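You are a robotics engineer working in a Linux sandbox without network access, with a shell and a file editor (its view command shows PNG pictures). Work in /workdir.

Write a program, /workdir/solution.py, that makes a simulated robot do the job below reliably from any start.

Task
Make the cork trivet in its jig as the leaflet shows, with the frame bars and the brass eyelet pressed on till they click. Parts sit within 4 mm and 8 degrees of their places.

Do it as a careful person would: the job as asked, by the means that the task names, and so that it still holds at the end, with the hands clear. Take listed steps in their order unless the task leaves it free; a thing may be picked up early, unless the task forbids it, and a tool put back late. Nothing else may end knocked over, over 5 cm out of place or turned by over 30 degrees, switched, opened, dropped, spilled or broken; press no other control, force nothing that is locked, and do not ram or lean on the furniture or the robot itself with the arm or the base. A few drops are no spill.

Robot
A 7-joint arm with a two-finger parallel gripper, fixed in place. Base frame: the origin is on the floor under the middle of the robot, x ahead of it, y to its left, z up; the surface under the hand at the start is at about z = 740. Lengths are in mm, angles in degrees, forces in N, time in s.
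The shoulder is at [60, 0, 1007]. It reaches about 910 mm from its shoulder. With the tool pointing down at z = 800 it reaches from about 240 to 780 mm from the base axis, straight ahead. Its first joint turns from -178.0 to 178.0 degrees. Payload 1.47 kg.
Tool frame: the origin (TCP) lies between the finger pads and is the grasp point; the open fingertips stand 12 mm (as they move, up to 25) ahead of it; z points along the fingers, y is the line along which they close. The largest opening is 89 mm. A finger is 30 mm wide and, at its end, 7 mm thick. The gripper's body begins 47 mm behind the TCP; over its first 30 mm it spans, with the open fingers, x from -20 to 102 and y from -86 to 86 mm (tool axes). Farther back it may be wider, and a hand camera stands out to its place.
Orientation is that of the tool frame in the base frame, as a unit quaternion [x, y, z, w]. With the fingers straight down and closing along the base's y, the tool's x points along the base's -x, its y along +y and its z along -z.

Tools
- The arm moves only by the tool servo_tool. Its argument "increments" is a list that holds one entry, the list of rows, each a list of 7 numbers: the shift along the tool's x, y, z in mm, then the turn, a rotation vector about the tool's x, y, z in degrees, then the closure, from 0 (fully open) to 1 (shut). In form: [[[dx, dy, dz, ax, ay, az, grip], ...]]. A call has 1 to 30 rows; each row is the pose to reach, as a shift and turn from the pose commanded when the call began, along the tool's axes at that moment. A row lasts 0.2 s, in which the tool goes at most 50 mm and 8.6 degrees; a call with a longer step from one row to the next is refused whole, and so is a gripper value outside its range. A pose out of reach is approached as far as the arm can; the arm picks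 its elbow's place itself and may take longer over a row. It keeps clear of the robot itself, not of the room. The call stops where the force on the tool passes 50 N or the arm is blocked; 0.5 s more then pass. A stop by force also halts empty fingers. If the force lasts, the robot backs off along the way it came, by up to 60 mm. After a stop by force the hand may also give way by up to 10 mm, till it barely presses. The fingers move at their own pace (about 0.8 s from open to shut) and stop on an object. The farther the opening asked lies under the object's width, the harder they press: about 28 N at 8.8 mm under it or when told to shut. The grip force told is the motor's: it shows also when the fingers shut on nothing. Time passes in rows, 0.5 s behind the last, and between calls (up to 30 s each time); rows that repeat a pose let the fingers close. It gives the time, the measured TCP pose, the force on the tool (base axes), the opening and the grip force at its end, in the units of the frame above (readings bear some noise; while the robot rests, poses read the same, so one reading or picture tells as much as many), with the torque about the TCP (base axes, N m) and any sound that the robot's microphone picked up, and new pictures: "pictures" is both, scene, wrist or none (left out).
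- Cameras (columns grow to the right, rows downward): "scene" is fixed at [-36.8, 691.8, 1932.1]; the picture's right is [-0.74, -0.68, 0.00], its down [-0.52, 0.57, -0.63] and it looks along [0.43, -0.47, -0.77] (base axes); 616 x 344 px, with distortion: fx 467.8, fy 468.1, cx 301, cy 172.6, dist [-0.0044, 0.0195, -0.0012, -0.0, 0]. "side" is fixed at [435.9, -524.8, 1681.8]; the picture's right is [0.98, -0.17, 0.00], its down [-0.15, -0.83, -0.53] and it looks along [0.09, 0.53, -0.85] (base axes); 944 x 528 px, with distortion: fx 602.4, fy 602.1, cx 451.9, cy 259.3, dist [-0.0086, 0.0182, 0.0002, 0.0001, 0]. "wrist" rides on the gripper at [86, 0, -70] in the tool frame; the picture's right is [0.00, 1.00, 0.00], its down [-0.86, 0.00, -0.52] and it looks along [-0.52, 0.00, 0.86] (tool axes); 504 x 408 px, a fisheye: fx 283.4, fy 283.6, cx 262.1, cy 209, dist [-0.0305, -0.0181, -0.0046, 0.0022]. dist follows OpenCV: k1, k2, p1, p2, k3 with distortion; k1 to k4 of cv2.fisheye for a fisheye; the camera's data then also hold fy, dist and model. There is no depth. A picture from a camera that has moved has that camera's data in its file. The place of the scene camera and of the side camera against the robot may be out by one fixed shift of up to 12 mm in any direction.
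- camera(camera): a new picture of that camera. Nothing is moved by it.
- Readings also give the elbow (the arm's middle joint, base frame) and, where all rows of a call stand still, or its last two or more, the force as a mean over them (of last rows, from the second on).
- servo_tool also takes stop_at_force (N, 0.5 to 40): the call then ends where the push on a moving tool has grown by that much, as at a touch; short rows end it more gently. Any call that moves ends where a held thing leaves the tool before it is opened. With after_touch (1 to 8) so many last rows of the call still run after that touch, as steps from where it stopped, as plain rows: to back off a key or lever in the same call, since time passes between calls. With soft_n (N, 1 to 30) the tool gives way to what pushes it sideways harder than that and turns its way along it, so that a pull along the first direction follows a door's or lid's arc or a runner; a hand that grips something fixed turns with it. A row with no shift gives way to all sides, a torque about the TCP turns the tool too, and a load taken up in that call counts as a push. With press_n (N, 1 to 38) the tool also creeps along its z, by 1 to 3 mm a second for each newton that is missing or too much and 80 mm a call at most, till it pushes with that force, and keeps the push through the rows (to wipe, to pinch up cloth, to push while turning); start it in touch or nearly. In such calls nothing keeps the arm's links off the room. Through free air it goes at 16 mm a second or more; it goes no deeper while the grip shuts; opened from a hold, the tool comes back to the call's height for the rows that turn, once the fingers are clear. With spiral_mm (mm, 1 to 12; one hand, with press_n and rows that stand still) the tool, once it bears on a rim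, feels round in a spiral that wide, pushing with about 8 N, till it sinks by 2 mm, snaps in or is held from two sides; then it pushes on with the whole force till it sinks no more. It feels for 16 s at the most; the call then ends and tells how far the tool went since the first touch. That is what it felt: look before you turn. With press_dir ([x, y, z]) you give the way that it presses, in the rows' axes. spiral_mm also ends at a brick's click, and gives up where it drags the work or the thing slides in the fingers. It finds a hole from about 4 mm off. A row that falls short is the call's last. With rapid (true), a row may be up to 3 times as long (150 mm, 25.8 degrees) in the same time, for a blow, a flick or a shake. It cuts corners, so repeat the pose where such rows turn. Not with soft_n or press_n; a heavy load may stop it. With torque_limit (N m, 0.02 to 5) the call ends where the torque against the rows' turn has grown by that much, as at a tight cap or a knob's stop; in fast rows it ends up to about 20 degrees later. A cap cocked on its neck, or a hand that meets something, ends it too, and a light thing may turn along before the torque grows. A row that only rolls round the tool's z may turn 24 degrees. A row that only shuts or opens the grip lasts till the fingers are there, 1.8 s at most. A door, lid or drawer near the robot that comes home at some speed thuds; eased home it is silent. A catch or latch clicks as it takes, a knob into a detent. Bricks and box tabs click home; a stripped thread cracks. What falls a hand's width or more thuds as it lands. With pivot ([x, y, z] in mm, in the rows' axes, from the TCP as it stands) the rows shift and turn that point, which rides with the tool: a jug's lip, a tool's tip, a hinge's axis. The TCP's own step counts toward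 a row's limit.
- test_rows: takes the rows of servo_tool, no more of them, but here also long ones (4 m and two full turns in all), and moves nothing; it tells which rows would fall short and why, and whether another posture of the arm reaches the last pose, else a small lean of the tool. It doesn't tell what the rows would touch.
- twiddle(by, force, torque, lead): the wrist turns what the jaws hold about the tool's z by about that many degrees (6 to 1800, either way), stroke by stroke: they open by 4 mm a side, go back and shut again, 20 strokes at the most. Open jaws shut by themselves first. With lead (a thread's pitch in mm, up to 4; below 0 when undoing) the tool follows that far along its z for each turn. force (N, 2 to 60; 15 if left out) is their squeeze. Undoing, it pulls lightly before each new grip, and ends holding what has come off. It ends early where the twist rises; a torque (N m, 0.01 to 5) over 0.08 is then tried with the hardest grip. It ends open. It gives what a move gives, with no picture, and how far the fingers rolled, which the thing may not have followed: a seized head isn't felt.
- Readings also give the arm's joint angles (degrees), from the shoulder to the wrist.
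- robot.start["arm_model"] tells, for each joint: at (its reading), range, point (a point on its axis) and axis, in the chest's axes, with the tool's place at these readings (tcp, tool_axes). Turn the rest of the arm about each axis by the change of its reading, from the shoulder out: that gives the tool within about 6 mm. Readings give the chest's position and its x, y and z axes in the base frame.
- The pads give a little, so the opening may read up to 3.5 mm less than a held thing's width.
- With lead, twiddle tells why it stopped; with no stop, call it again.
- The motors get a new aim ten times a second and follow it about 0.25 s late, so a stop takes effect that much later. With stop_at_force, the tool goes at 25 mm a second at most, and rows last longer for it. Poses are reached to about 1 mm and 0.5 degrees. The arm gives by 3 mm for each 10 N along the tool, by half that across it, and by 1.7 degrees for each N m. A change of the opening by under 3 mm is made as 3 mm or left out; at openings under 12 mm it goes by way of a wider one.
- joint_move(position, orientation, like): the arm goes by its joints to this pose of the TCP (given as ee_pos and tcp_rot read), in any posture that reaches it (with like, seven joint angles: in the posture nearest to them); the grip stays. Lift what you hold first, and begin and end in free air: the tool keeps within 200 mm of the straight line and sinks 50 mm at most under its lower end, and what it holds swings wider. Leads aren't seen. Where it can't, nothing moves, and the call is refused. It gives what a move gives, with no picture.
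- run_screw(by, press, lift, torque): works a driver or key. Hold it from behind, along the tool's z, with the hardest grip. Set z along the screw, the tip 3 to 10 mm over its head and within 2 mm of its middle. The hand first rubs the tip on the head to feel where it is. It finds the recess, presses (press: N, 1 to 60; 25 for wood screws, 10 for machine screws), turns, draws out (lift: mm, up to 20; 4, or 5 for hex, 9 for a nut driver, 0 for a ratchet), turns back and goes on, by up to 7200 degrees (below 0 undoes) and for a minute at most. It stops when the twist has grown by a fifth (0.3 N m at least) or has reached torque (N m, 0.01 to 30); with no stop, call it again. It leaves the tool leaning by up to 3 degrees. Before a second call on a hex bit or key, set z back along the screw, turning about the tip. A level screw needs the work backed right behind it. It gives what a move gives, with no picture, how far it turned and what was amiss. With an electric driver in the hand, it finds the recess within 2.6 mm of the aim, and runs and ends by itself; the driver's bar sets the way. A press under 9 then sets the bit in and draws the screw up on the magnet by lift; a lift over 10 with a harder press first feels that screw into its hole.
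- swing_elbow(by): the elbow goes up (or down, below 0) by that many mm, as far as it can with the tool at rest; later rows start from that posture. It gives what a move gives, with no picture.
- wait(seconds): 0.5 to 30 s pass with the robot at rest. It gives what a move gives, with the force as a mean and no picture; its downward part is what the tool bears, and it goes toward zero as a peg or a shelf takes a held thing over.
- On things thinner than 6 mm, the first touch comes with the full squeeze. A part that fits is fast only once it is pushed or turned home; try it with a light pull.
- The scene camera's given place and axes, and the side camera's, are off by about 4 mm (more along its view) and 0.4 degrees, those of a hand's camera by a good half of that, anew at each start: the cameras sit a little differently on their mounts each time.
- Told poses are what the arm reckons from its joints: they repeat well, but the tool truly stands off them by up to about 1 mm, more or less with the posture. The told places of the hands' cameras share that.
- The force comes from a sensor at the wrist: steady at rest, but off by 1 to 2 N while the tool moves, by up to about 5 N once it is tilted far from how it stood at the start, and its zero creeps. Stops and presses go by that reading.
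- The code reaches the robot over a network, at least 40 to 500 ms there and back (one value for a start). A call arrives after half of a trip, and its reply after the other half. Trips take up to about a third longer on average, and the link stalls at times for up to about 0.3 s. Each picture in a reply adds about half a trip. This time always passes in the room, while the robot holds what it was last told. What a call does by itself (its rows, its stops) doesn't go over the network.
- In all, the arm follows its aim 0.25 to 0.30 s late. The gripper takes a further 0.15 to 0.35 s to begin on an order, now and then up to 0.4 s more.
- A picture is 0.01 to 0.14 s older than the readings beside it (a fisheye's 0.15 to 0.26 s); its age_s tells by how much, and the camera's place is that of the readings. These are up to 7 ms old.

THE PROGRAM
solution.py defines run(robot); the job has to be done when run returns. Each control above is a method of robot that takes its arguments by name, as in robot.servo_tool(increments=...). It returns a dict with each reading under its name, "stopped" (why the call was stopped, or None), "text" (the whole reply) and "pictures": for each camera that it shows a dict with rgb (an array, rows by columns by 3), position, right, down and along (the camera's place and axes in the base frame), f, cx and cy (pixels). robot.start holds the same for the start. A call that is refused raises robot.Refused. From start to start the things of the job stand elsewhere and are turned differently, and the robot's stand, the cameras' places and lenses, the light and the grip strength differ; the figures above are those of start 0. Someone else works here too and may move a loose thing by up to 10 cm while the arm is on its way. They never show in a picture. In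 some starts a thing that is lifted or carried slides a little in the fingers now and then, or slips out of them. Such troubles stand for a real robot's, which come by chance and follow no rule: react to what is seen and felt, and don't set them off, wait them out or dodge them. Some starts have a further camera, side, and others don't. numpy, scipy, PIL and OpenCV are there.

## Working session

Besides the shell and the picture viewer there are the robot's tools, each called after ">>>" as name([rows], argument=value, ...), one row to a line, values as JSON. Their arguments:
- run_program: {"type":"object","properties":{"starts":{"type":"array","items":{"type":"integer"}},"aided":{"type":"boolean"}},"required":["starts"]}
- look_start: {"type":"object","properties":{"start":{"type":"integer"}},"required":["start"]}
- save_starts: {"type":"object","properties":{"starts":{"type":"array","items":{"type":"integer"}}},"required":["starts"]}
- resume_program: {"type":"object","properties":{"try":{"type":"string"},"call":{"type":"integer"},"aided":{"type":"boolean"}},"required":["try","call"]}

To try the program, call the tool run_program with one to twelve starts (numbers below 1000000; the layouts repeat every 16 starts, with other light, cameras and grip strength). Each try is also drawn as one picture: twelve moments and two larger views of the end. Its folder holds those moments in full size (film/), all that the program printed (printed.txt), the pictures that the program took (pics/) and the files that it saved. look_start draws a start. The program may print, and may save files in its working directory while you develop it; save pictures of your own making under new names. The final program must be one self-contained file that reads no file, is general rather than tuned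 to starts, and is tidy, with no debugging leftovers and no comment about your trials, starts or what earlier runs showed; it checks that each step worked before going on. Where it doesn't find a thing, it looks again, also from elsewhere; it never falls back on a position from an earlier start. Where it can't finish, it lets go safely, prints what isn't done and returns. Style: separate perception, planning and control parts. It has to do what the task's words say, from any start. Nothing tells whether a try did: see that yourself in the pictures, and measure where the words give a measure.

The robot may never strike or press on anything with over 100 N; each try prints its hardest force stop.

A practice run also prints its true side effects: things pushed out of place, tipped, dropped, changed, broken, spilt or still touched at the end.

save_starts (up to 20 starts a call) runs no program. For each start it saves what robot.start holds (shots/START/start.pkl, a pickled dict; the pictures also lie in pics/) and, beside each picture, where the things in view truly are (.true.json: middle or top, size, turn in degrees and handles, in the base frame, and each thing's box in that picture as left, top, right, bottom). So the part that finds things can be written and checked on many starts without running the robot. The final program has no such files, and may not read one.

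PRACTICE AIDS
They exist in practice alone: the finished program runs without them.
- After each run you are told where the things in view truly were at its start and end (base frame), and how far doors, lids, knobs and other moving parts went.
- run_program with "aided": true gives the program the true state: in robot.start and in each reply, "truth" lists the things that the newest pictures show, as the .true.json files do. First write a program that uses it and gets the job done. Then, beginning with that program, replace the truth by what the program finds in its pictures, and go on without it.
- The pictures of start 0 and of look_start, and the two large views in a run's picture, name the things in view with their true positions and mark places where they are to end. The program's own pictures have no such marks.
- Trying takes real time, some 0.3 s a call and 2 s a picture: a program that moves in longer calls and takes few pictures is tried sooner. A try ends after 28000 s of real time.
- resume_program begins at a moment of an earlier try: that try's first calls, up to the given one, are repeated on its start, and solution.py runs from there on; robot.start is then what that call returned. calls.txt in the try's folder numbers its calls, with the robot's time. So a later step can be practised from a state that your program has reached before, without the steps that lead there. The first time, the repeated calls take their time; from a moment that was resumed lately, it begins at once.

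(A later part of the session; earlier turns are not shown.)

```bash
cd /workdir && cat src/d_control.py; sed -n 1,230p src/e_job.py
```

```text
# ======================================================================================
# Control
# ======================================================================================

class Arm:
    """Moves the arm and its gripper, and keeps track of the pose that was last commanded."""
    STRIDE, SWING = 30.0, 7.0   # the most that the tool shifts and turns in a row
    ROWS_A_CALL = 24
    STIFFNESS, SIDE_STIFFNESS = 2.2, 6.5   # N/mm, along the tool and across it
    HARDEST_PRESS = 42.0

    def __init__(self, robot, kinematics):
        self.robot, self.kinematics = robot, kinematics
        self.reply = robot.start
        self.aim = kinematics.pose_of(self.tool)
        self.closure = 0.0
        self.clicks = 0

    @property
    def tool(self):
        return Frame(np.array(self.reply['ee_pos'], float), Rotation.from_quat(self.reply['tcp_rot']).as_matrix())

    @property
    def pose(self):
        return Pose.of(self.tool, self.aim.heading)

    @property
    def gap(self):
        return float(self.reply['finger_gap'])

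    @property
    def force(self):
        return np.array(self.reply['force'], float)

    @property
    def tips_z(self):
        return self.tool.outward(hand_points(round(self.gap)))[:, 2].min()

    def holds(self, width):
        return self.closure == 1.0 and width - 4 < self.gap < width + 3

    def _note(self, reply):
        self.reply = reply
        self.clicks += any(sound in str(reply.get('heard')) for sound in ('snap', 'click'))

    def _servo(self, poses, loaded=False, **options):
        """Runs one call through the poses; tells whether it went to its end."""
        steps = [self.aim.frame.inverse().then(pose.frame) for pose in poses]
        rows = [[*step.origin.tolist(), *Rotation.from_matrix(step.axes).as_rotvec(degrees=True).tolist(),
                 self.closure] for step in steps]
        self._note(self.robot.servo_tool(increments=[rows], **options))
        self.aim = poses[-1]
        astray = (np.linalg.norm(self.pose.position - self.aim.position) > 6
                  or np.abs(self.pose.angles - self.aim.angles).max() > 2.5)
        if self.reply['stopped'] or (astray and not loaded):
            self.aim = self.pose
            return False
        return True

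    def move(self, waypoints, picture=False):
        """Goes through free air, resting at each waypoint; tells whether it arrived."""
        poses = []
        for start, goal in zip([self.aim] + waypoints, waypoints):
            if np.linalg.norm(goal.position - start.position) + np.abs(goal.angles - start.angles).max() > 2:
                poses += start.steps_to(goal, self.STRIDE, self.SWING) + [goal]
        poses += [waypoints[-1]] * (2 if picture else 1)
        calls = -(-len(poses) // self.ROWS_A_CALL)
        for index in range(calls):
            options = {'pictures': 'wrist'} if picture and index == calls - 1 else {}
            if not self._servo(poses[index * len(poses) // calls:(index + 1) * len(poses) // calls], **options):
                return False
        # A stop leaves the commanded pose a little uncertain; resting poses scatter round it.
        aim, pose = self.aim, self.pose
        self.aim = Pose(0.8 * aim.position + 0.2 * pose.position, *(0.8 * aim.angles + 0.2 * pose.angles))
        return True

    def take_posture(self, pose):
        """Goes to a pose by the joints, into the posture that the planner reckons with."""
        self._note(self.robot.joint_move(position=pose.position.tolist(),
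                                         orientation=Rotation.from_matrix(pose.frame.axes).as_quat().tolist(),
                                         like=self.kinematics.joints(pose).tolist()))
        self.aim = pose

    def feel_down(self, z, force):
        """Lowers the tool to a height or to a light touch; tells whether it got to the height."""
        goal = self.aim.at_height(z)
        stride = max(2.0, abs(self.aim.position[2] - z) / 12)
        arrived = self._servo(self.aim.steps_to(goal, stride, self.SWING), loaded=True, stop_at_force=force)
        if not arrived:
            self.aim = goal.at_height(self.pose.position[2])
        return arrived

    def rub_to(self, spot):
        """Slides sideways to a spot while bearing lightly on what the tool has touched."""
        self._servo([replace(self.aim, position=np.r_[spot[:2], self.aim.position[2] - 2.5])] * 2, loaded=True)

    def press(self):
        """Pushes straight down from a touch, harder and harder till a click; tells if one came."""
        clicks, free_force, depth, push = self.clicks, self.force, 5.0, np.zeros(3)
        for _ in range(14):
            goal = self.aim.shifted(push * (1, 1, 0) / self.SIDE_STIFFNESS - depth * UP)
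            went = self._servo([goal] * 2, loaded=True)
            push = self.force - free_force
            if not went or self.clicks > clicks or push[2] > self.HARDEST_PRESS - 1.5:
                break
            depth = min(2.5, (self.HARDEST_PRESS - push[2]) / self.STIFFNESS)
        return self.clicks > clicks

    def prepare_gap(self, gap):
        """Sets the gap that the fingers take during the next move."""
        self.closure = float(np.clip(1 - (gap + 0.5) / FULL_OPENING, 0, 1))

    def open_to(self, gap):
        self.prepare_gap(gap)
        self._servo([self.aim] * 2, loaded=True)

    def shut(self):
        self.closure = 1.0
        self._servo([self.aim] * 2, loaded=True)


# ======================================================================================
# The job
# ======================================================================================

class Setback(Exception):
    """A step went wrong in a way that a fresh look and a new attempt may put right."""


class Stuck(Exception):
    """The job cannot be carried on."""


# Stations of the survey: azimuth from the board, radius and pitch, ring by ring.
SURVEY_HEIGHT = 310.0
SURVEY_RINGS = (((-36, 560, 31), (0, 560, 31), (36, 560, 31), (20, 430, 20), (-20, 430, 20)),
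                ((-18, 640, 31), (18, 640, 31), (55, 500, 25), (0, 400, 10), (-55, 500, 25)),
                ((-70, 620, 31), (-30, 720, 31), (30, 720, 31), (70, 620, 31)))
MOST_SETBACKS, MOST_STEPS = 12, 70
TOUCH = 4.0
# Where a part is rubbed to, ahead and aside, when it rests on the rim of its seat.
SEARCH = ((1.3, 0), (-1.3, 0), (0, 1.6), (0, -1.6), (2.4, 0), (-2.4, 0), (-1.5, 2), (2, 2), (2, -2), (-2, -2), (0, 0))


class Job:
    def __init__(self, robot):
        self.kinematics = Kinematics(robot.start)
        self.arm = Arm(robot, self.kinematics)
        self.scene = Scene()
        self.mishaps = (Setback, robot.Refused)
        self.unclicked = []
        self.mount, self.table_tint = np.zeros(6), None
        self.load = None  # the grasp by which a part is held
        self.eyelet_handled = False  # from then on it may lie on its head, which one view does not tell
        self.last_look = None  # the view of the work after the latest step that went well

    # ---- moving and looking ----------------------------------------------------------

    def height(self, above_table):
        return self.scene.table_z + above_table

    def hand_and_load(self):
        points = hand_points(round(max(self.arm.gap, FULL_OPENING * (1 - self.arm.closure))))
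        return np.vstack([points, self.load.held.box.skin(8)]) if self.load else points

    def raised(self, pose):
        """The pose at the height at which the hand and its load pass over everything."""
        lowest = pose.frame.outward(self.hand_and_load())[:, 2].min()
        rise = self.height(CARRY_LIFT + self.load.doubt if self.load else HOVER_TIPS) - lowest
        return self.kinematics.drawn_in(pose.shifted(rise * UP))

    def at_least_raised(self, pose):
        return max(pose, self.raised(pose), key=lambda option: option.position[2])

    def go(self, waypoints, picture=False):
        if not self.arm.move(waypoints, picture):
            raise Setback(f"a move was cut short ({self.arm.reply['stopped']})")
        if self.load and not self.arm.holds(self.load.width):
            raise Setback(f'the {NAME[self.load.held.kind]} has slipped')

    def travel(self, goal, picture=False):
        """Rises, goes by a way that keeps off the leaflet, and comes down to a pose."""
        start, end = self.at_least_raised(self.arm.aim), self.at_least_raised(goal)
        route = plan_route(self.scene, self.kinematics, start, end, self.hand_and_load())
        self.go([start] + route + [goal], picture)

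    def look_from(self, pose):
        self.travel(self.kinematics.drawn_in(pose), picture=True)
        view = View(self.arm.reply['pictures']['wrist'], self.arm.tool, self.arm.gap, self.mount, self.table_tint)
        if self.table_tint is None:
            self.table_tint = view.table_tint
        return view

    def look_down(self, azimuth, radius, pitch):
        self.arm.prepare_gap(FULL_OPENING)
        return self.look_from(Pose(self.kinematics.polar(azimuth, radius, self.height(SURVEY_HEIGHT)), azimuth, pitch))

    def touch_height(self, spot, yaw, highest, lowest):
        """Feels with shut fingers, their width along yaw, for the height of what is at a spot
        between two heights; None if nothing is."""
        arm = self.arm
        tips = np.r_[spot[:2], self.height((highest + lowest) / 2)]
        heading = arm.aim.heading + wrap(yaw - arm.aim.heading, 180)
        pose = self.kinematics.tilted(Pose(tips + tip_reach(0) * UP, heading).frame, tips)
        if pose is None:
            raise Setback('a spot on the work is out of reach')
        top = pose.shifted((highest - lowest) / 2 * UP)
        if np.linalg.norm((top.position - arm.aim.position)[:2]) < 12 and abs(top.heading - arm.aim.heading) < 12:
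            self.go([arm.aim.at_height(top.position[2]), top])
        else:
            self.travel(top)
        gap = arm.gap
        arm.shut()
        if arm.gap > 3:
            arm.open_to(gap)
            raise Setback('something stands between the fingers')
        if arm.feel_down(top.position[2] - (highest - lowest), TOUCH):
            return None
        return arm.tips_z - self.scene.table_z

    # ---- getting to know the table ---------------------------------------------------

    @property
    def work_azimuth(self):
        return self.kinematics.azimuth(self.scene.board.origin)

    def overhead(self, views, height, azimuth):
        return Overhead(views, self.kinematics.polar(azimuth, 560, 0), 620, self.height(height))

    def stand_back(self, azimuth=None):
        """Takes the hand up and away from the work, and the arm into its plain posture; then
        swings it round to an azimuth."""
        arm, z = self.arm, self.height(SURVEY_HEIGHT + 50)
        now = self.kinematics.azimuth(arm.aim.position)
        swing = 0.0 if azimuth is None else azimuth - now
        self.travel(replace(arm.aim, position=self.kinematics.polar(now, 400, z)))
        for stop in now + np.linspace(0, swing, 1 + int(np.ceil(abs(swing) / 70))):
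            arm.take_posture(Pose(self.kinematics.polar(stop, 400, z), stop))

    def find_the_work(self):
        """Looks ahead, and farther and farther to both sides, until the board is in view."""
        scene, views = self.scene, []
        for azimuth in (0, -25, 25, 50, -50, -80, 80):
            self.stand_back(azimuth)
            views += [self.look_down(azimuth, radius, 31) for radius in (440, 560)]
            overhead = self.overhead(views, BOARD_TOP, azimuth)
            scene.table_outline = find_table(overhead)
            if scene.table_outline is not None:
                scene.board = find_board(overhead, scene.table_outline, scene.table_z)
                if scene.board:
                    return
        raise Stuck('the board is nowhere to be seen')

    def calibrate(self):
        """Feels the board's height, and fits the board and the camera's mount to close views."""
        scene = self.scene
        outward = self.work_azimuth + wrap(scene.board.yaw + 90 - self.work_azimuth, 180)
        views = []
        for ahead, aside, height, twist in ((-70, 0, 150, 0), (-10, 64, 90, 0), (-64, 0, 80, 90),
                                            (0, 0, 110, -90), (-10, -64, 70, 0)):
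            spot = scene.board.origin + ahead * unit(outward) + aside * unit(outward + 90)
            views.append(self.look_from(Pose(spot + height * UP, outward + twist)))
        fit = measure_board(views, scene.board, [], ON_TABLE, (4, 4, 4, 1, 1, 1), (14, 8, 4, 2, 1.5))
        tab = fit.frame.outward([TAB_HOLE - 16, 0, 0])
        top = self.touch_height(tab, outward, BOARD_TOP + 25, BOARD_TOP - 15)
        if top is None:
            raise Setback('the tab is not where it was seen')
        scene.table_z += top - BOARD_TOP
        board = Frame.level([*fit.frame.origin[:2], scene.table_z], fit.frame.yaw)
        again = measure_board([view.remounted(fit.mount) for view in views], board, [], ON_TABLE,
                              (4, 4, 4, 1, 1, 1), (6, 3, 2, 1.5))
        if again.support < 0.7:
            raise Setback('the board is not made out')
        scene.board = again.frame
        self.mount = self.mount + fit.mount + again.mount
        return fit.mount + again.mount

    def survey_ring(self, ring):
        return [self.look_down(self.work_azimuth + offset, radius, pitch) for offset, radius, pitch in ring]

    def read_table(self, views):
        scene = self.scene
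        overhead = self.overhead(views, 0, self.work_azimuth)
        scene.table_outline = find_table(overhead)
        scene.leaflet = find_leaflet(overhead, scene.table_outline, scene.table_z,
                                     self.kinematics.foot[:2]) or scene.leaflet

    def lacking(self):
        """The kinds of which fewer parts have been found than there are empty seats."""
        found = collections.Counter(part.kind for part in self.scene.parts)
        return list(collections.Counter(seat.kind for seat in self.missing()) - found)

    def survey(self, rings, views=()):
        """Looks over the table, from more and more places, until all loose parts are found."""
        scene, views = self.scene, list(views)
        for ring in rings:
            if not views or ring is not rings[0]:
                views += self.survey_ring(ring)
            self.read_table(views)
            blinds = scene.work_boxes()[1:] + [scene.leaflet] * (scene.leaflet is not None)
            overhead = self.overhead([view.without(blinds) for view in views], 11, self.work_azimuth)
            scene.parts = find_parts(overhead, scene.table_outline, scene.board,
                                     {seat.kind for seat in self.missing()}, scene.ruled_out, ring is rings[0])
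            if not self.lacking():
                return

    def prepare(self):
        self.find_the_work()
        self.stand_back(self.work_azimuth)
        views = self.survey_ring(SURVEY_RINGS[0])
        self.read_table(views)
        self.scene.board = find_board(self.overhead(views, BOARD_TOP, self.work_azimuth),
                                      self.scene.table_outline, self.scene.table_z) or self.scene.board
        change = self.calibrate()
        self.survey(SURVEY_RINGS, [view.remounted(change) for view in views])
        self.last_look = self.inspect()

    def inspect(self):
        self.arm.prepare_gap(FULL_OPENING)
        return self.look_from(plan_inspection(self.scene, self.kinematics))

    # ---- taking a part ---------------------------------------------------------------

    def choose(self, kind):
        """The part of a kind that is simplest to take, and its grasp."""
        options = [(part, plan_grasp(self.scene, self.kinematics, part))
                   for part in self.scene.parts if part.kind == kind]
        options = [(part, grasp) for part, grasp in options if grasp]
        if not options:
            raise Setback(f'no {NAME[kind]} lies where it can be taken')
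        return min(options, key=lambda option: (not option[1].fit_to_seat, np.linalg.norm(
            option[0].frame.origin - self.scene.board.origin)))

    def look_closely(self, part, grasp):
        """Measures a part from over its grasp, if need be also from beside, and plans the grasp anew."""
        scene, name = self.scene, NAME[part.kind]
        self.arm.prepare_gap(max(grasp.opening, 60))
        over = Pose(part.frame.origin, grasp.pose.heading) if grasp.turns_over else grasp.pose
        neighbours = [other.box for other in scene.parts
                      if other is not part and other.box.distance(part.box.skin(5)).min() < 10]
        views = [self.look_from(self.raised(over)).without(neighbours)]
        seen = part_as_it_lies(views, part, scene.table_z)
        if seen is None or (part.kind == 'eyelet' and self.eyelet_handled):
            views += [self.look_from(pose).without(neighbours)
                      for pose in plan_further_looks(scene, self.kinematics, part)]
            seen = part_as_it_lies(views, part, scene.table_z)
        if seen is None:
            scene.ruled_out = [*scene.ruled_out[-3:], part]
            raise Setback(f'the {name} is not where it was seen')
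```

```bash
cd /workdir && sed -n 231,480p src/e_job.py
```

```text
        part.frame, part.lie = seen.frame, seen.lie
        grasp = plan_grasp(scene, self.kinematics, part)
        if grasp is None:
            raise Setback(f'the {name} cannot be taken')
        return grasp

    def grip(self, grasp, slack):
        """Shuts the fingers on a part and takes it as the load, if it is as wide as expected."""
        arm = self.arm
        self.eyelet_handled |= grasp.held.kind == 'eyelet'
        arm.shut()
        if not grasp.width - slack < arm.gap < grasp.width + 3:
            arm.open_to(grasp.opening)
            raise Setback(f'the {NAME[grasp.held.kind]} is not between the fingers')
        shortfall = arm.tool.inward(grasp.pose.position) * (1, 0, 1)
        held = replace(grasp.held, frame=grasp.held.frame.shifted(shortfall))
        self.load = replace(grasp, width=arm.gap, held=held)

    def pick(self, part, grasp):
        self.arm.prepare_gap(grasp.opening)
        self.travel(grasp.pose.shifted(32 * UP))
        if not self.arm.feel_down(grasp.pose.position[2], TOUCH + 2):
            raise Setback('the fingers met something on the way down')
        self.grip(grasp, 3)
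        self.scene.parts.remove(part)

    def set_down(self):
        """Lays the held part on a free spot within easy reach, or turns it over there."""
        arm, scene, grasp = self.arm, self.scene, self.load
        for _ in range(4):
            pose = plan_set_down(scene, self.kinematics, grasp, arm.aim.position)
            if pose is None:
                break
            self.travel(self.raised(pose))
            arm.feel_down(pose.position[2] - 1 - grasp.doubt, TOUCH)
            part = replace(grasp.held, frame=arm.tool.then(grasp.held.frame)).lying(scene.table_z, grasp.held.lie)
            scene.parts.append(part)
            if arm.pose.position[2] > pose.position[2] + grasp.doubt + 14:
                continue
            if pose.lean:
                self.go([arm.aim.shifted(6 * UP)])
            arm.open_to(min(grasp.width + (8 if pose.lean else 14), FULL_OPENING))
            self.load = None
            if pose.lean:
                self.go([arm.aim.shifted(-30 * pose.frame.axes[:, 2])])
            self.travel(self.raised(Pose(pose.position, pose.heading)))
            return part
        raise Stuck('there is no free spot on the table')

    def take(self, kind):
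        """Gets a part into the hand so that it can go to its seat."""
        part, grasp = self.choose(kind)
        for _ in range(8):
            try:
                grasp = self.look_closely(part, grasp)
                self.pick(part, grasp)
            except Setback:
                self.scene.failed_grasps.append(grasp.pose)
                raise
            if grasp.fit_to_seat:
                return
            part = self.set_down()
            if grasp.turns_over:
                self.survey(SURVEY_RINGS)
                part, grasp = self.choose(kind)
            else:
                grasp = plan_grasp(self.scene, self.kinematics, part) or grasp
        raise Setback(f'the {NAME[kind]} gives no good grip')

    # ---- fitting a part --------------------------------------------------------------

    def line_up(self, seat):
        """Measures the held part and the board in one picture; gives the pose that seats it."""
        scene = self.scene
        side = plan_seating(scene, self.kinematics, seat, self.load)
        if side is None:
            raise Stuck(f'the seat of the {NAME[seat.kind]} is out of reach')
        pose = seating_pose(scene, self.kinematics, seat, side, self.load.held)
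        view = self.look_from(self.raised(pose))
        fit = measure_held(view, Part(seat.kind, view.tool.then(self.load.held.frame)))
        self.load = replace(self.load, held=Part(seat.kind, view.tool.inverse().then(fit.frame)))
        board = measure_board([view.without([Part(seat.kind, fit.frame).box])], scene.board, scene.filled,
                              (1.5, 1.5, FIXED, FIXED, FIXED, 1))
        if board.support > 0.6:
            scene.board = board.frame
        seated = seating_pose(scene, self.kinematics, seat, side, self.load.held) or pose
        return Pose.of(seated.frame, pose.heading)

    def insert(self, seat, seated):
        """Lowers the held part into its seat as far as the fingers can go, and lets go."""
        arm, kind = self.arm, seat.kind
        underside = seat.top - SIZE[kind][2]
        self.go([seated.shifted((ENTRY[kind] + 4 - underside) * UP)])
        tips = seated.frame.outward(hand_points(round(arm.gap)))[:, 2].min()
        goal = seated.position[2] + max(3, self.height(LOWEST_TIPS[kind]) - tips)
        along, across = seated.frame.axes.T[:2]
        for ahead, aside in SEARCH:
            arrived = arm.feel_down(goal, 2 * TOUCH) or arm.pose.position[2] < goal + 3
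            if not arm.holds(self.load.width):
                raise Setback(f'the {NAME[kind]} has slipped')
            if arrived:
                break
            arm.rub_to(seated.position + ahead * along + aside * across)
        else:
            raise Setback(f'the {NAME[kind]} does not go into its seat')
        arm.open_to(arm.gap + (6 if kind in CORKS else 9))
        self.load = None

    def feels_seated(self, seat, along=0.0):
        """Touches the top of a seat's part; tells whether it is as high as it should be."""
        frame = self.scene.seat(seat)
        yaw = self.arm.aim.heading if seat.kind not in BARS else frame.yaw
        top = self.touch_height(frame.outward([along, 0, 0]), yaw, seat.top + 20, seat.top - 4)
        return top is not None and top < seat.top + (2 if seat.kind in CORKS else 4)

    def make_fast(self, seat, clicks):
        """Checks by touch that the part lies in its seat, and presses it home if it is to click."""
        for along in (0, -HOLE_OFFSET[seat.kind], HOLE_OFFSET[seat.kind]) if seat.kind in BARS else (0, 0):
            if not self.feels_seated(seat, along):
                raise Setback(f'the {NAME[seat.kind]} does not lie in its seat')
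            if seat.kind in CORKS or self.arm.clicks > clicks or self.arm.press():
                break
        else:
            self.unclicked.append(seat)
        self.scene.filled.append(seat)

    def review(self):
        """Looks at the work; an earlier seat that looks different is felt, and may count as empty again."""
        scene, view = self.scene, self.inspect()
        changes = Changes(self.last_look, view, scene.board, 26)
        self.last_look = view
        for seat in scene.filled[:-1]:
            if changes.share_of(Part(seat.kind, scene.seat(seat))) > 0.4 and not self.feels_seated(seat):
                scene.filled.remove(seat)

    def fill(self, seat):
        self.take(seat.kind)
        clicks = self.arm.clicks
        self.insert(seat, self.line_up(seat))
        self.make_fast(seat, clicks)
        self.review()

    # ---- putting things right --------------------------------------------------------

    def free_the_hand(self):
        """Rises, and lays down whatever the fingers still hold."""
        arm = self.arm
        arm.move([self.at_least_raised(arm.aim)])
        if self.load and arm.gap > 5:
            self.load = replace(self.load, width=arm.gap, apt=False, doubt=max(self.load.doubt, 10))
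            self.set_down()
        self.load = None

    def locate_stray(self, kind):
        """A part that lies astray on the work, found by sight and borne out by touch; or None."""
        scene = self.scene
        stray = Changes(self.last_look, self.inspect(), scene.board, 32).stray(kind)
        if stray is None:
            return None
        top = self.touch_height(stray.frame.origin, stray.frame.yaw + 90, 75, 10)
        if top is None:
            return None
        stray = Changes(self.last_look, self.inspect(), scene.board, top - 4).stray(kind)
        return None if stray is None or scene.takes_a_filled_seat(stray) else stray

    def rescue(self, kind):
        """Takes a part that lies astray on the work back to the table, unless it fell into a seat."""
        arm = self.arm
        stray = self.locate_stray(kind)
        if stray is None:
            return
        seat = self.scene.seat_under(stray)
        if seat:
            self.make_fast(seat, arm.clicks)
            self.review()
            return
        grasp = plan_rescue(self.scene, self.kinematics, stray)
        if grasp is None:
            return
        self.scene.failed_grasps.append(grasp.pose)
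        arm.prepare_gap(grasp.opening)
        self.travel(grasp.pose.shifted(42 * UP))
        if not arm.feel_down(grasp.pose.position[2], TOUCH):
            self.go([arm.aim.shifted(1.5 * UP)])
        self.grip(grasp, 10)
        self.set_down()

    def recover(self):
        """Empties the hand and finds all loose parts anew, on the table or on the work."""
        self.free_the_hand()
        if self.last_look is None:
            return
        self.stand_back(self.work_azimuth)
        self.survey(SURVEY_RINGS[:1])
        if self.lacking():
            self.rescue(self.lacking()[0])
            self.survey(SURVEY_RINGS)

    # ---- the whole job ---------------------------------------------------------------

    def missing(self):
        return [seat for seat in SEATS if seat not in self.scene.filled]

    def next_step(self):
        if self.last_look is None:
            self.prepare()
        elif self.missing():
            self.fill(self.missing()[0])

    def assemble(self):
        setbacks = 0
        for _ in range(MOST_STEPS):
            if not self.missing():
                return
            try:
                if setbacks:
                    self.recover()
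                self.next_step()
                setbacks = 0
            except self.mishaps as mishap:
                setbacks += 1
                if setbacks > MOST_SETBACKS:
                    raise Stuck(str(mishap)) from mishap
        raise Stuck('the parts do not stay in their seats')

    def withdraw(self):
        """Leaves the hand empty, open and clear of the work."""
        try:
            self.free_the_hand()
            self.arm.prepare_gap(FULL_OPENING)
            self.stand_back()
        except (Stuck, *self.mishaps) as mishap:
            print(f'The hand could not be withdrawn: {mishap}.')


def run(robot):
    job = Job(robot)
    try:
        job.assemble()
    except Stuck as reason:
        print(f'Stopped: {reason}.')
    job.withdraw()
    if job.missing():
        print('Not fitted: ' + ', '.join(NAME[seat.kind] for seat in job.missing()) + '.')
    if job.unclicked:
        print('Pressed, but with no click: ' + ', '.join(NAME[seat.kind] for seat in job.unclicked) + '.')
    if not job.missing() and not job.unclicked:
        print('The trivet is made.')
```

```bash
cd /workdir && ls runs/019_start57 && grep -n "SETBACK" runs/019_start57/log.txt && awk 'NR>=1' runs/019_start57/log.txt | sed -n '/^ *100 t/,/^ *135 t/p' | cut -c1-210
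```

```text
calls.txt
film
film.png
log.pkl
log.txt
pics
printed.txt
solution.py
149:   !!! SETBACK the red cork does not lie in its seat
289:   !!! SETBACK the eyelet is not between the fingers
100 t 255.9 press<make_fast<fill               [522.6, -456.0, 789.5] [-54.7, 0.3, 0.0] F [-3.8, 3.9, 16.6] g 0.0 J [-4, 3, 54, 8]   
101 t 257.4 press<make_fast<fill               [522.1, -456.2, 788.6] [-54.7, 0.4, 0.1] F [-3.3, 3.7, 18.8] g 0.0 J [-4, 4, 54, 8]  snap 
102 t 260.3 travel<look_from<inspect           [523.7, -377.1, 889.1] [-39.4, 14.8, 0.0] F [0.0, -0.4, 0.2] g 88.8 J [-1, 1, 36, 0] PIC  
103 t 264.0 travel<look_from<look_closely      [450.9, -603.0, 816.6] [-53.7, -0.1, -0.2] F [0.2, -0.1, 0.1] g 67.7 J [-6, 6, 77, -5] PIC  
      FIT measure_part<part_as_it_lies red d [-0.68, 1.43, 0.0] [0.0, 0.0, -0.59] sup 1.0 at [450.8, -604.9, 751.1] 35.4 
104 t 266.6 travel<pick<take                   [451.1, -605.4, 809.2] [-54.6, -0.1, -0.1] F [0.1, -0.2, 0.1] g 67.7 J [-6, 6, 77, -4]   
105 t 270.2 feel_down<pick<take                [451.4, -605.0, 776.9] [-54.6, -0.1, -0.1] F [0.2, -0.1, 0.0] g 67.7 J [-6, 6, 73, -4]   
106 t 272.6 shut<grip<pick                     [451.3, -604.9, 777.6] [-54.6, 0.1, -0.1] F [0.3, 0.0, 0.2] g 49.2 J [-6, 6, 73, -4]   
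107 t 276.2 travel<look_from<line_up           [575.3, -469.5, 823.0] [-54.6, -0.2, -0.2] F [0.1, -0.2, 0.1] g 49.2 J [-6, 5, 69, 10] PIC  
      FIT measure_held<line_up red d [0.0, 0.64, 0.0] [0.0, 0.0, 0.0] sup 0.31 at [574.7, -468.8, 796.5] 35.4 
      FIT measure_board<line_up  d [0.28, -0.05, 0.0] [0.0, 0.0, -0.13] sup 0.9 at [573.5, -418.1, 739.1] -144.7 
108 t 278.1 insert<fill<next_step              [575.7, -469.9, 814.6] [-54.6, -0.0, -0.2] F [0.0, -0.2, 0.1] g 49.2 J [-6, 5, 68, 10]   
109 t 281.5 feel_down<insert<fill              [575.5, -469.4, 792.1] [-54.6, -0.2, -0.2] F [0.2, 0.0, 0.0] g 49.2 J [-6, 5, 66, 10]   
110 t 283.2 open_to<insert<fill                [575.5, -469.5, 792.3] [-54.6, -0.2, -0.2] F [0.2, 0.0, 0.0] g 56.0 J [-6, 5, 66, 10]   
111 t 284.8 touch_height<feels_seated<make_fast [575.4, -469.0, 816.4] [-54.5, 0.1, 0.1] F [0.2, -0.4, -0.3] g 56.0 J [-6, 5, 68, 10]   
112 t 287.0 shut<touch_height<feels_seated     [575.4, -469.1, 816.4] [-54.6, 0.1, 0.1] F [0.3, -0.4, -0.1] g 0.0 J [-6, 5, 68, 10]   
113 t 290.5 feel_down<touch_height<feels_seated [575.4, -469.9, 796.2] [-54.6, 0.3, 0.2] F [-0.3, 0.1, 3.7] g 0.0 J [-6, 6, 65, 10]   
   !!! SETBACK the red cork does not lie in its seat
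114 t 292.3 free_the_hand<recover<assemble     [574.4, -469.2, 829.5] [-54.6, 0.1, 0.1] F [0.3, -0.1, 0.0] g 0.0 J [-6, 5, 69, 10]   
115 t 296.6 travel<stand_back<recover          [355.3, -269.1, 1099.3] [-54.5, 0.2, -0.2] F [0.3, -0.3, 0.1] g 0.0 J [-8, -2, 84, 14]   
116 t 298.0 take_posture<stand_back<recover    [355.6, -269.5, 1098.9] [-42.5, 0.1, 0.0] F [0.3, -0.2, 0.1] g 0.0 J [0, 0, 84, 0]   
117 t 299.2 take_posture<stand_back<recover    [370.9, -252.7, 1098.9] [-39.2, 0.1, 0.0] F [0.1, -0.2, -0.1] g 0.0 J [2, 0, 84, 0]   
118 t 303.2 travel<look_from<look_down         [203.6, -540.7, 1049.3] [-75.2, 30.9, 0.2] F [0.0, -0.5, 0.2] g 88.8 J [-19, -3, 33, 2] PIC  
119 t 307.4 travel<look_from<look_down         [494.0, -353.8, 1049.2] [-39.1, 31.1, 0.1] F [0.0, 0.0, 0.4] g 88.8 J [-3, 0, 33, 0] PIC  
120 t 311.7 travel<look_from<look_down         [619.3, -31.0, 1048.1] [-3.2, 30.9, -0.1] F [0.0, -0.4, 0.3] g 88.8 J [13, 2, 33, -1] PIC  
121 t 314.9 travel<look_from<look_down         [466.5, -140.9, 1049.1] [-19.3, 19.8, 0.2] F [0.2, -0.3, 0.1] g 88.8 J [7, 4, 51, -3] PIC  
122 t 318.8 travel<look_from<look_down         [280.3, -369.3, 1049.3] [-59.1, 19.9, 0.2] F [0.3, -0.4, 0.1] g 88.8 J [-10, -6, 51, 5] PIC  
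      PARTS [('red', 364, -282, 8), ('red', 352, -460, 0), ('red', 290, -564, 12), ('plain', 380, -574, 40), ('plain', 314, -670, 0), ('plain', 416, -388, 20), ('plain', 294, -428, 24), ('eyelet', 728, -120, 45
123 t 323.5 travel<look_from<inspect           [523.5, -377.7, 889.1] [-39.1, 15.0, -0.0] F [0.2, -0.3, 0.1] g 88.8 J [0, 0, 36, 0] PIC  
      STRAY red h 32.0 score 1.0 1.0 ([575.0, -466.0, 763.0], 36, 'on board', [26.0, 40.0, 24.0])
124 t 326.2 travel<touch_height<locate_stray   [575.8, -466.7, 838.6] [-54.1, 0.1, -0.4] F [0.2, -0.3, 0.0] g 88.8 J [-3, 2, 70, 11]   
125 t 328.6 shut<touch_height<locate_stray     [575.7, -466.6, 838.4] [-54.1, 0.1, -0.4] F [0.3, -0.2, -0.1] g 0.0 J [-3, 2, 70, 11]   
126 t 331.7 feel_down<touch_height<locate_stray [575.8, -467.0, 795.8] [-54.1, 0.1, -0.4] F [0.2, -0.3, 0.1] g 0.0 J [-3, 3, 65, 11]   stopped in row 11: the force on the tool changed by as much as was asked; t
127 t 334.8 travel<look_from<inspect           [523.4, -377.1, 889.4] [-39.1, 15.0, -0.3] F [0.3, -0.3, 0.1] g 88.4 J [-1, 0, 36, 0] PIC  
      STRAY red h 28.3 score 1.0 1.0 ([575.0, -468.0, 759.0], 32, 'on board', [27.0, 42.0, 20.0])
128 t 337.6 travel<touch_height<feels_seated   [575.0, -469.0, 817.0] [-39.2, -0.1, -0.0] F [0.3, -0.4, 0.2] g 88.4 J [-1, 1, 68, -4]   
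129 t 340.0 shut<touch_height<feels_seated     [575.0, -468.9, 816.9] [-39.2, -0.1, -0.0] F [0.3, -0.5, 0.0] g 0.0 J [-1, 1, 68, -4]   
130 t 343.9 feel_down<touch_height<feels_seated [575.5, -469.8, 796.1] [-39.2, -0.1, -0.0] F [0.5, 0.1, 0.8] g 0.0 J [-2, 1, 66, -4]   stopped in row 13: the force on the tool changed by as much as was asked; t
131 t 346.9 travel<look_from<inspect           [522.9, -376.9, 889.4] [-39.1, 15.0, 0.1] F [0.2, -0.4, 0.0] g 88.4 J [-2, 1, 35, -1] PIC  
132 t 351.5 travel<look_from<look_down         [203.8, -541.2, 1048.7] [-75.0, 31.2, 0.2] F [0.0, -0.4, 0.0] g 88.4 J [-21, -3, 32, 2] PIC  
133 t 355.7 travel<look_from<look_down         [494.3, -353.6, 1049.0] [-39.3, 31.2, 0.0] F [-0.3, -0.6, 0.2] g 88.4 J [-5, -1, 32, 1] PIC  
134 t 359.9 travel<look_from<look_down         [618.7, -31.3, 1049.1] [-3.1, 30.9, -0.3] F [0.1, -0.4, 0.2] g 88.4 J [12, 2, 33, -1] PIC  
135 t 363.2 travel<look_from<look_down         [466.2, -141.4, 1048.6] [-19.2, 19.9, 0.2] F [0.1, -0.4, 0.1] g 88.4 J [5, 4, 51, -3] PIC  
```

```bash
cd /workdir && sed -n '/^ *219 t/,/^ *245 t/p' runs/019_start57/log.txt | cut -c1-210; cat dev/chg.py
```

```text
219 t 605.1 shut<touch_height<feels_seated     [546.2, -403.7, 816.1] [35.2, 0.0, -0.3] F [0.6, -0.1, -0.2] g 0.0 J [13, -10, 55, -69]   
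220 t 608.9 feel_down<touch_height<feels_seated [546.4, -403.8, 796.1] [35.2, 0.0, -0.3] F [0.7, 0.0, 0.3] g 0.0 J [12, -10, 53, -69]   stopped in row 13: the force on the tool changed by as much as was asked; 
221 t 613.0 travel<look_from<inspect           [524.6, -377.3, 889.3] [-39.1, 14.8, 0.1] F [0.6, -0.2, -0.1] g 88.8 J [0, 0, 36, 0] PIC  
222 t 617.3 travel<look_from<look_closely      [727.4, -119.4, 817.0] [-15.1, -0.1, 0.2] F [0.7, 0.1, -0.1] g 60.8 J [7, -6, 64, 8] PIC  
      FIT measure_part<part_as_it_lies eyelet d [-1.2, 0.01, 0.0] [0.0, 0.0, -1.86] sup 1.0 at [727.4, -120.5, 747.8] 43.1 
223 t 620.0 travel<pick<take                   [727.1, -120.4, 806.0] [-16.7, -0.1, 0.1] F [0.7, 0.1, 0.0] g 42.8 J [7, -6, 62, 9]   
224 t 623.5 feel_down<pick<take                [727.7, -120.1, 774.4] [-16.8, -0.1, 0.2] F [0.7, 0.0, 0.0] g 42.8 J [6, -6, 59, 9]   
225 t 625.5 shut<grip<pick                     [727.6, -120.0, 774.3] [-16.8, -0.0, 0.2] F [0.7, -0.2, -0.1] g 0.0 J [6, -6, 59, 9]   
226 t 627.5 open_to<grip<pick                  [727.6, -120.0, 774.3] [-16.8, -0.0, 0.2] F [0.6, -0.1, 0.0] g 42.4 J [6, -6, 59, 9]   
   !!! SETBACK the eyelet is not between the fingers
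227 t 629.3 free_the_hand<recover<assemble     [727.6, -120.4, 829.3] [-16.7, -0.0, 0.2] F [0.4, 0.1, -0.1] g 42.4 J [7, -6, 65, 9]   
228 t 633.3 travel<stand_back<recover          [453.7, -70.9, 1099.1] [-16.7, -0.0, 0.1] F [0.6, 0.1, -0.2] g 42.4 J [8, 2, 84, 4]   
229 t 634.7 take_posture<stand_back<recover    [453.8, -71.2, 1098.9] [-10.1, -0.0, 0.0] F [0.5, 0.1, 0.1] g 42.4 J [-1, 0, 84, 0]   
230 t 637.2 take_posture<stand_back<recover    [371.1, -251.1, 1099.3] [-39.2, 0.1, -0.2] F [0.5, -0.1, 0.1] g 42.4 J [-1, 0, 84, 1]   
231 t 641.9 travel<look_from<look_down         [203.8, -541.3, 1049.0] [-75.1, 30.7, -0.1] F [0.2, -0.2, 0.1] g 88.8 J [-22, -4, 33, 3] PIC  
232 t 646.1 travel<look_from<look_down         [494.6, -353.4, 1048.9] [-39.1, 31.1, -0.3] F [0.1, -0.1, 0.3] g 88.8 J [-6, -2, 33, 1] PIC  
233 t 650.3 travel<look_from<look_down         [619.0, -30.6, 1049.6] [-3.0, 31.0, -0.0] F [0.4, -0.1, 0.2] g 88.8 J [11, 2, 33, -1] PIC  
234 t 653.5 travel<look_from<look_down         [465.9, -140.8, 1049.3] [-19.0, 19.9, 0.2] F [0.5, 0.0, 0.0] g 88.8 J [5, 3, 51, -3] PIC  
235 t 657.3 travel<look_from<look_down         [280.4, -369.0, 1049.4] [-59.3, 20.1, 0.3] F [0.0, -0.4, 0.4] g 88.8 J [-12, -7, 51, 6] PIC  
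      PARTS [('eyelet', 708, -69, 45)]
236 t 663.8 travel<look_from<look_closely      [707.9, -69.4, 816.4] [0.0, -0.1, 0.0] F [0.7, 0.1, -0.1] g 60.8 J [12, -10, 59, -1] PIC  
      FIT measure_part<part_as_it_lies eyelet d [0.56, 0.86, 0.0] [0.0, 0.0, 1.04] sup 0.95 at [708.2, -68.4, 747.8] 46.0 
237 t 666.6 travel<look_from<look_closely      [643.7, -62.6, 830.3] [-6.2, 15.1, 0.0] F [0.7, -0.1, -0.1] g 60.8 J [11, -10, 27, 7] PIC  
238 t 669.2 travel<look_from<look_closely      [652.9, 26.8, 829.4] [-6.2, 15.0, 0.0] F [0.5, -0.2, 0.1] g 60.8 J [10, -13, 28, 19] PIC  
      LIES ('right', [708.1, -68.3, 747.8], 0) []
239 t 672.4 travel<pick<take                   [708.0, -68.2, 806.3] [0.2, 0.2, 0.1] F [0.6, 0.1, -0.2] g 42.8 J [11, -9, 57, -1]   
240 t 675.9 feel_down<pick<take                [707.7, -68.7, 774.1] [0.1, 0.2, 0.1] F [0.5, -0.2, 0.1] g 42.8 J [10, -10, 54, -1]   
241 t 677.6 shut<grip<pick                     [708.5, -68.3, 774.7] [0.2, 0.1, -0.3] F [0.5, -0.4, 2.2] g 24.0 J [10, -10, 54, -1]   
242 t 683.0 travel<look_from<line_up           [489.1, -479.5, 820.7] [-54.8, 0.1, -0.1] F [0.7, -0.2, -0.2] g 24.0 J [-5, 4, 58, 5] PIC  
      FIT measure_held<line_up eyelet d [-0.7, -0.22, 0.0] [0.0, 0.0, 0.0] sup 1.0 at [488.2, -478.8, 793.8] -54.8 
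      FIT measure_held<line_up eyelet d [-3.7, -0.22, 0.0] [0.0, 0.0, 0.0] sup 1.0 at [488.2, -478.8, 793.8] -54.8 
      FIT measure_held<line_up eyelet d [2.3, -0.22, -0.0] [0.0, 0.0, 0.0] sup 1.0 at [488.2, -478.7, 793.8] -54.8 
      FIT measure_held<line_up eyelet d [0.22, -0.06, 0.0] [0.0, 0.0, 0.0] sup 0.14 at [492.4, -484.3, 793.8] -54.8 
      FIT measure_held<line_up eyelet d [5.3, -0.22, 0.0] [0.0, 0.0, 0.0] sup 1.0 at [488.2, -478.7, 793.8] -54.8 
      FIT measure_board<line_up  d [0.31, 0.19, 0.0] [0.0, 0.0, -0.07] sup 0.84 at [574.4, -418.8, 739.1] -144.9 
243 t 685.1 insert<fill<next_step              [489.4, -480.0, 788.5] [-54.8, 0.1, -0.1] F [0.4, 0.2, -0.6] g 24.0 J [-5, 4, 54, 4]   
244 t 687.1 feel_down<insert<fill              [489.3, -479.9, 778.5] [-54.8, -0.1, -0.1] F [0.5, 0.2, -0.3] g 24.0 J [-5, 4, 53, 4]   
245 t 688.9 open_to<insert<fill                [489.4, -480.1, 778.9] [-54.8, -0.1, -0.1] F [0.7, 0.1, 0.1] g 32.8 J [-5, 4, 53, 4]   
import pickle,sys
exec(''.join(open(f'/workdir/src/{n}.py').read() for n in ('a_kit','b_see','c_plan')))
def loadrun(run):
    import glob,re
    d=sorted(glob.glob(f'/workdir/runs/{run}*'))[0]
    L,F,st=pickle.load(open(d+'/log.pkl','rb'))
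    cal=[f for f in F if f['who']=='measure_board<calibrate'][-1]
    board=Frame(*cal['end'])
    ms=[eval(re.search(r'(\[[^\[]*\])\s*$',l).group(1)) for l in open(d+'/log.txt') if 'measure_board<calibrate' in l]
    mount=np.sum(ms,0); tint=[None]
    def view(n):
        r=L[n-1][2]; v=View(r['pictures']['wrist'],Frame(np.array(r['ee_pos']),Rotation.from_quat(r['tcp_rot']).as_matrix()),r['finger_gap'],mount,tint[0]); return v
    first=[x[0] for x in L if x[2].get('pictures')][0]; tint[0]=view(first).table_tint
    return L,F,board,view
```

```bash
cd /workdir && cat runs/019_*/log.txt runs/014_*/log.txt | grep "feel_down<touch_height<feels_seated" | grep -o "stopped in row [0-9]*\|J \[.*\]   $" | sed 's/J .*/none/' | sort | uniq -c; grep -n SETBACK runs/019_start52/log.txt; sed -n '/^ *196 t/,/^ *226 t/p' runs/019_start52/log.txt | cut -c1-190
```

```text
      1 none
     12 stopped in row 11
     52 stopped in row 12
     66 stopped in row 13
58:   !!! SETBACK a move was cut short (stopped in row 10: the held thing left the tool; the commanded pose is now the measured one)
259:   !!! SETBACK the plain cork is not between the fingers
277:   !!! SETBACK the plain cork is not where it was seen
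318:   !!! SETBACK a move was cut short (stopped in row 4: the held thing left the tool; the commanded pose is now the measured one)
196 t 494.0 travel<look_from<inspect           [607.7, -123.3, 890.3] [-12.8, 15.2, -0.3] F [0.0, 0.4, -0.2] g 88.7 J [-15, 6, 33, -4] PIC  
197 t 498.2 travel<look_from<look_closely      [774.1, -445.6, 824.6] [-38.9, 34.9, 0.4] F [-0.1, 0.8, -0.2] g 75.5 J [-18, 17, 33, 3] PIC  
      FIT measure_part<part_as_it_lies plain d [-1.61, 1.61, 0.0] [0.0, 0.0, 1.96] sup 1.0 at [779.9, -454.9, 752.0] 38.0 
198 t 500.6 travel<pick<take                   [772.0, -445.7, 803.2] [-36.9, 35.3, -0.1] F [0.2, 0.7, 0.1] g 76.2 J [-16, 17, 29, 0]   
199 t 504.0 feel_down<pick<take                [771.9, -445.6, 770.9] [-36.9, 35.3, -0.1] F [0.1, 0.7, 0.0] g 76.2 J [-16, 17, 28, 0]   
200 t 506.2 shut<grip<pick                     [771.9, -445.3, 770.6] [-37.0, 35.3, 0.0] F [0.1, 0.7, 0.0] g 52.4 J [-16, 17, 28, 0]   
201 t 508.0 open_to<grip<pick                  [771.9, -445.3, 770.6] [-37.0, 35.3, 0.0] F [0.1, 0.8, -0.2] g 75.1 J [-16, 17, 28, 0]   
   !!! SETBACK the plain cork is not between the fingers
202 t 509.5 free_the_hand<recover<assemble     [771.8, -445.2, 827.6] [-37.0, 35.0, -0.1] F [0.1, 0.7, -0.3] g 75.1 J [-16, 17, 31, 0]   
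203 t 514.2 travel<stand_back<recover          [398.7, -212.2, 1099.7] [-37.1, 35.0, 0.1] F [0.2, 0.6, -0.2] g 75.1 J [-20, -30, 48, 28]   
204 t 515.9 take_posture<stand_back<recover    [398.5, -212.6, 1100.4] [-32.3, 0.2, 0.1] F [0.1, 0.1, 0.2] g 75.1 J [-1, 0, 84, 0]   
205 t 517.9 take_posture<stand_back<recover    [449.9, -88.9, 1100.1] [-12.7, 0.2, 0.1] F [-0.2, 0.3, 0.3] g 75.1 J [0, 0, 84, 0]   
206 t 522.4 travel<look_from<look_down         [430.1, -420.9, 1049.6] [-48.5, 31.0, -0.0] F [0.0, 0.9, -0.3] g 88.7 J [-19, -3, 33, 2] PIC  
207 t 526.3 travel<look_from<look_down         [606.4, -123.0, 1049.7] [-12.7, 31.2, -0.1] F [0.4, 0.4, -0.6] g 88.7 J [-2, -1, 33, 1] PIC  
208 t 530.1 travel<look_from<look_down         [574.2, 221.8, 1050.4] [23.1, 30.8, 0.2] F [0.6, 0.1, -0.5] g 88.7 J [15, 3, 33, -2] PIC  
209 t 533.0 travel<look_from<look_down         [486.9, 54.7, 1050.5] [7.2, 20.1, 0.1] F [0.3, 0.2, -0.4] g 88.7 J [6, 4, 51, -3] PIC  
210 t 536.5 travel<look_from<look_down         [422.0, -232.5, 1050.3] [-32.7, 20.1, 0.1] F [0.1, 0.6, -0.3] g 88.7 J [-10, -6, 51, 5] PIC  
      PARTS [('plain', 782, -453, 36), ('eyelet', 544, -47, 45)]
211 t 542.0 travel<look_from<look_closely      [774.7, -443.6, 824.4] [-45.7, 34.8, -0.2] F [0.0, 0.8, -0.2] g 70.7 J [-13, 2, 35, 19] PIC  
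      FIT measure_part<part_as_it_lies plain d [0.0, 0.0, 0.0] [0.0, 0.0, 0.0] sup 0.0 at [782.2, -453.0, 752.0] 36.0 
212 t 544.7 travel<look_from<look_closely      [722.5, -415.7, 830.5] [-32.1, 14.9, -0.0] F [-0.1, 0.5, -0.2] g 70.7 J [-4, 4, 62, -1] PIC  
213 t 546.8 travel<look_from<look_closely      [670.0, -487.2, 831.5] [-32.1, 14.9, -0.0] F [-0.1, 0.4, -0.2] g 70.7 J [-3, 5, 61, -8] PIC  
      FIT measure_part<part_as_it_lies plain d [0.0, 0.0, 0.0] [0.0, 0.0, 0.0] sup 0.0 at [782.2, -453.0, 752.0] 36.0 
      FIT measure_part<part_as_it_lies plain d [0.0, 0.0, 0.0] [0.0, 0.0, 0.0] sup 0.0 at [782.2, -453.0, 752.0] 36.0 
      FIT measure_part<part_as_it_lies plain d [0.0, 0.0, 0.0] [0.0, 0.0, 0.0] sup 0.0 at [782.2, -453.0, 752.0] 36.0 
   !!! SETBACK the plain cork is not where it was seen
214 t 547.8 free_the_hand<recover<assemble     [670.0, -487.2, 831.5] [-32.1, 14.9, -0.0] F [-0.1, 0.5, -0.2] g 70.7 J [-3, 5, 61, -8]   
215 t 552.2 travel<stand_back<recover          [372.3, -249.5, 1099.5] [-32.2, 14.9, 0.0] F [-0.1, 0.4, -0.2] g 70.7 J [-2, 1, 67, -7]   
216 t 553.5 take_posture<stand_back<recover    [372.5, -250.1, 1099.9] [-38.6, 0.3, -0.1] F [-0.2, 0.3, 0.1] g 70.7 J [0, 0, 84, 0]   
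217 t 555.6 take_posture<stand_back<recover    [449.7, -88.7, 1099.7] [-12.7, 0.1, -0.2] F [-0.3, 0.2, 0.3] g 70.7 J [0, 0, 84, 0]   
218 t 560.1 travel<look_from<look_down         [429.6, -420.5, 1049.9] [-48.5, 30.9, 0.1] F [-0.3, 0.7, -0.2] g 88.7 J [-20, -3, 33, 2] PIC  
219 t 564.0 travel<look_from<look_down         [606.5, -123.1, 1049.9] [-12.7, 30.8, -0.1] F [0.2, 0.3, -0.6] g 88.7 J [-2, -1, 33, 0] PIC  
220 t 567.9 travel<look_from<look_down         [574.4, 221.5, 1050.1] [23.5, 30.9, -0.2] F [0.4, 0.0, -0.4] g 88.7 J [15, 2, 33, -2] PIC  
221 t 570.7 travel<look_from<look_down         [486.9, 54.6, 1049.6] [7.3, 20.0, -0.0] F [0.0, 0.2, -0.5] g 88.7 J [5, 3, 51, -2] PIC  
222 t 574.1 travel<look_from<look_down         [421.9, -232.6, 1050.1] [-32.7, 20.3, 0.1] F [0.0, 0.6, -0.2] g 88.7 J [-9, -6, 51, 4] PIC  
      PARTS [('plain', 750, -525, 48), ('eyelet', 544, -47, 45)]
223 t 579.7 travel<look_from<look_closely      [740.1, -516.4, 824.4] [-42.2, 40.0, -0.0] F [-0.1, 0.9, -0.2] g 66.6 J [-12, 10, 25, 4] PIC  
      FIT measure_part<part_as_it_lies plain d [-2.28, 1.81, 0.0] [0.0, 0.0, -7.74] sup 1.0 at [747.4, -525.5, 752.0] 40.3 
224 t 582.2 travel<pick<take                   [738.5, -515.7, 802.9] [-41.6, 40.1, -0.0] F [0.1, 1.0, 0.0] g 70.7 J [-11, 10, 23, 3]   
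225 t 585.5 feel_down<pick<take                [737.9, -516.4, 770.4] [-41.8, 40.0, 0.0] F [0.2, 0.9, -0.2] g 70.7 J [-11, 10, 22, 3]   
226 t 587.8 shut<grip<pick                     [737.9, -516.3, 770.2] [-41.8, 40.0, 0.0] F [0.1, 1.0, -0.3] g 51.3 J [-11, 10, 22, 3]   
```

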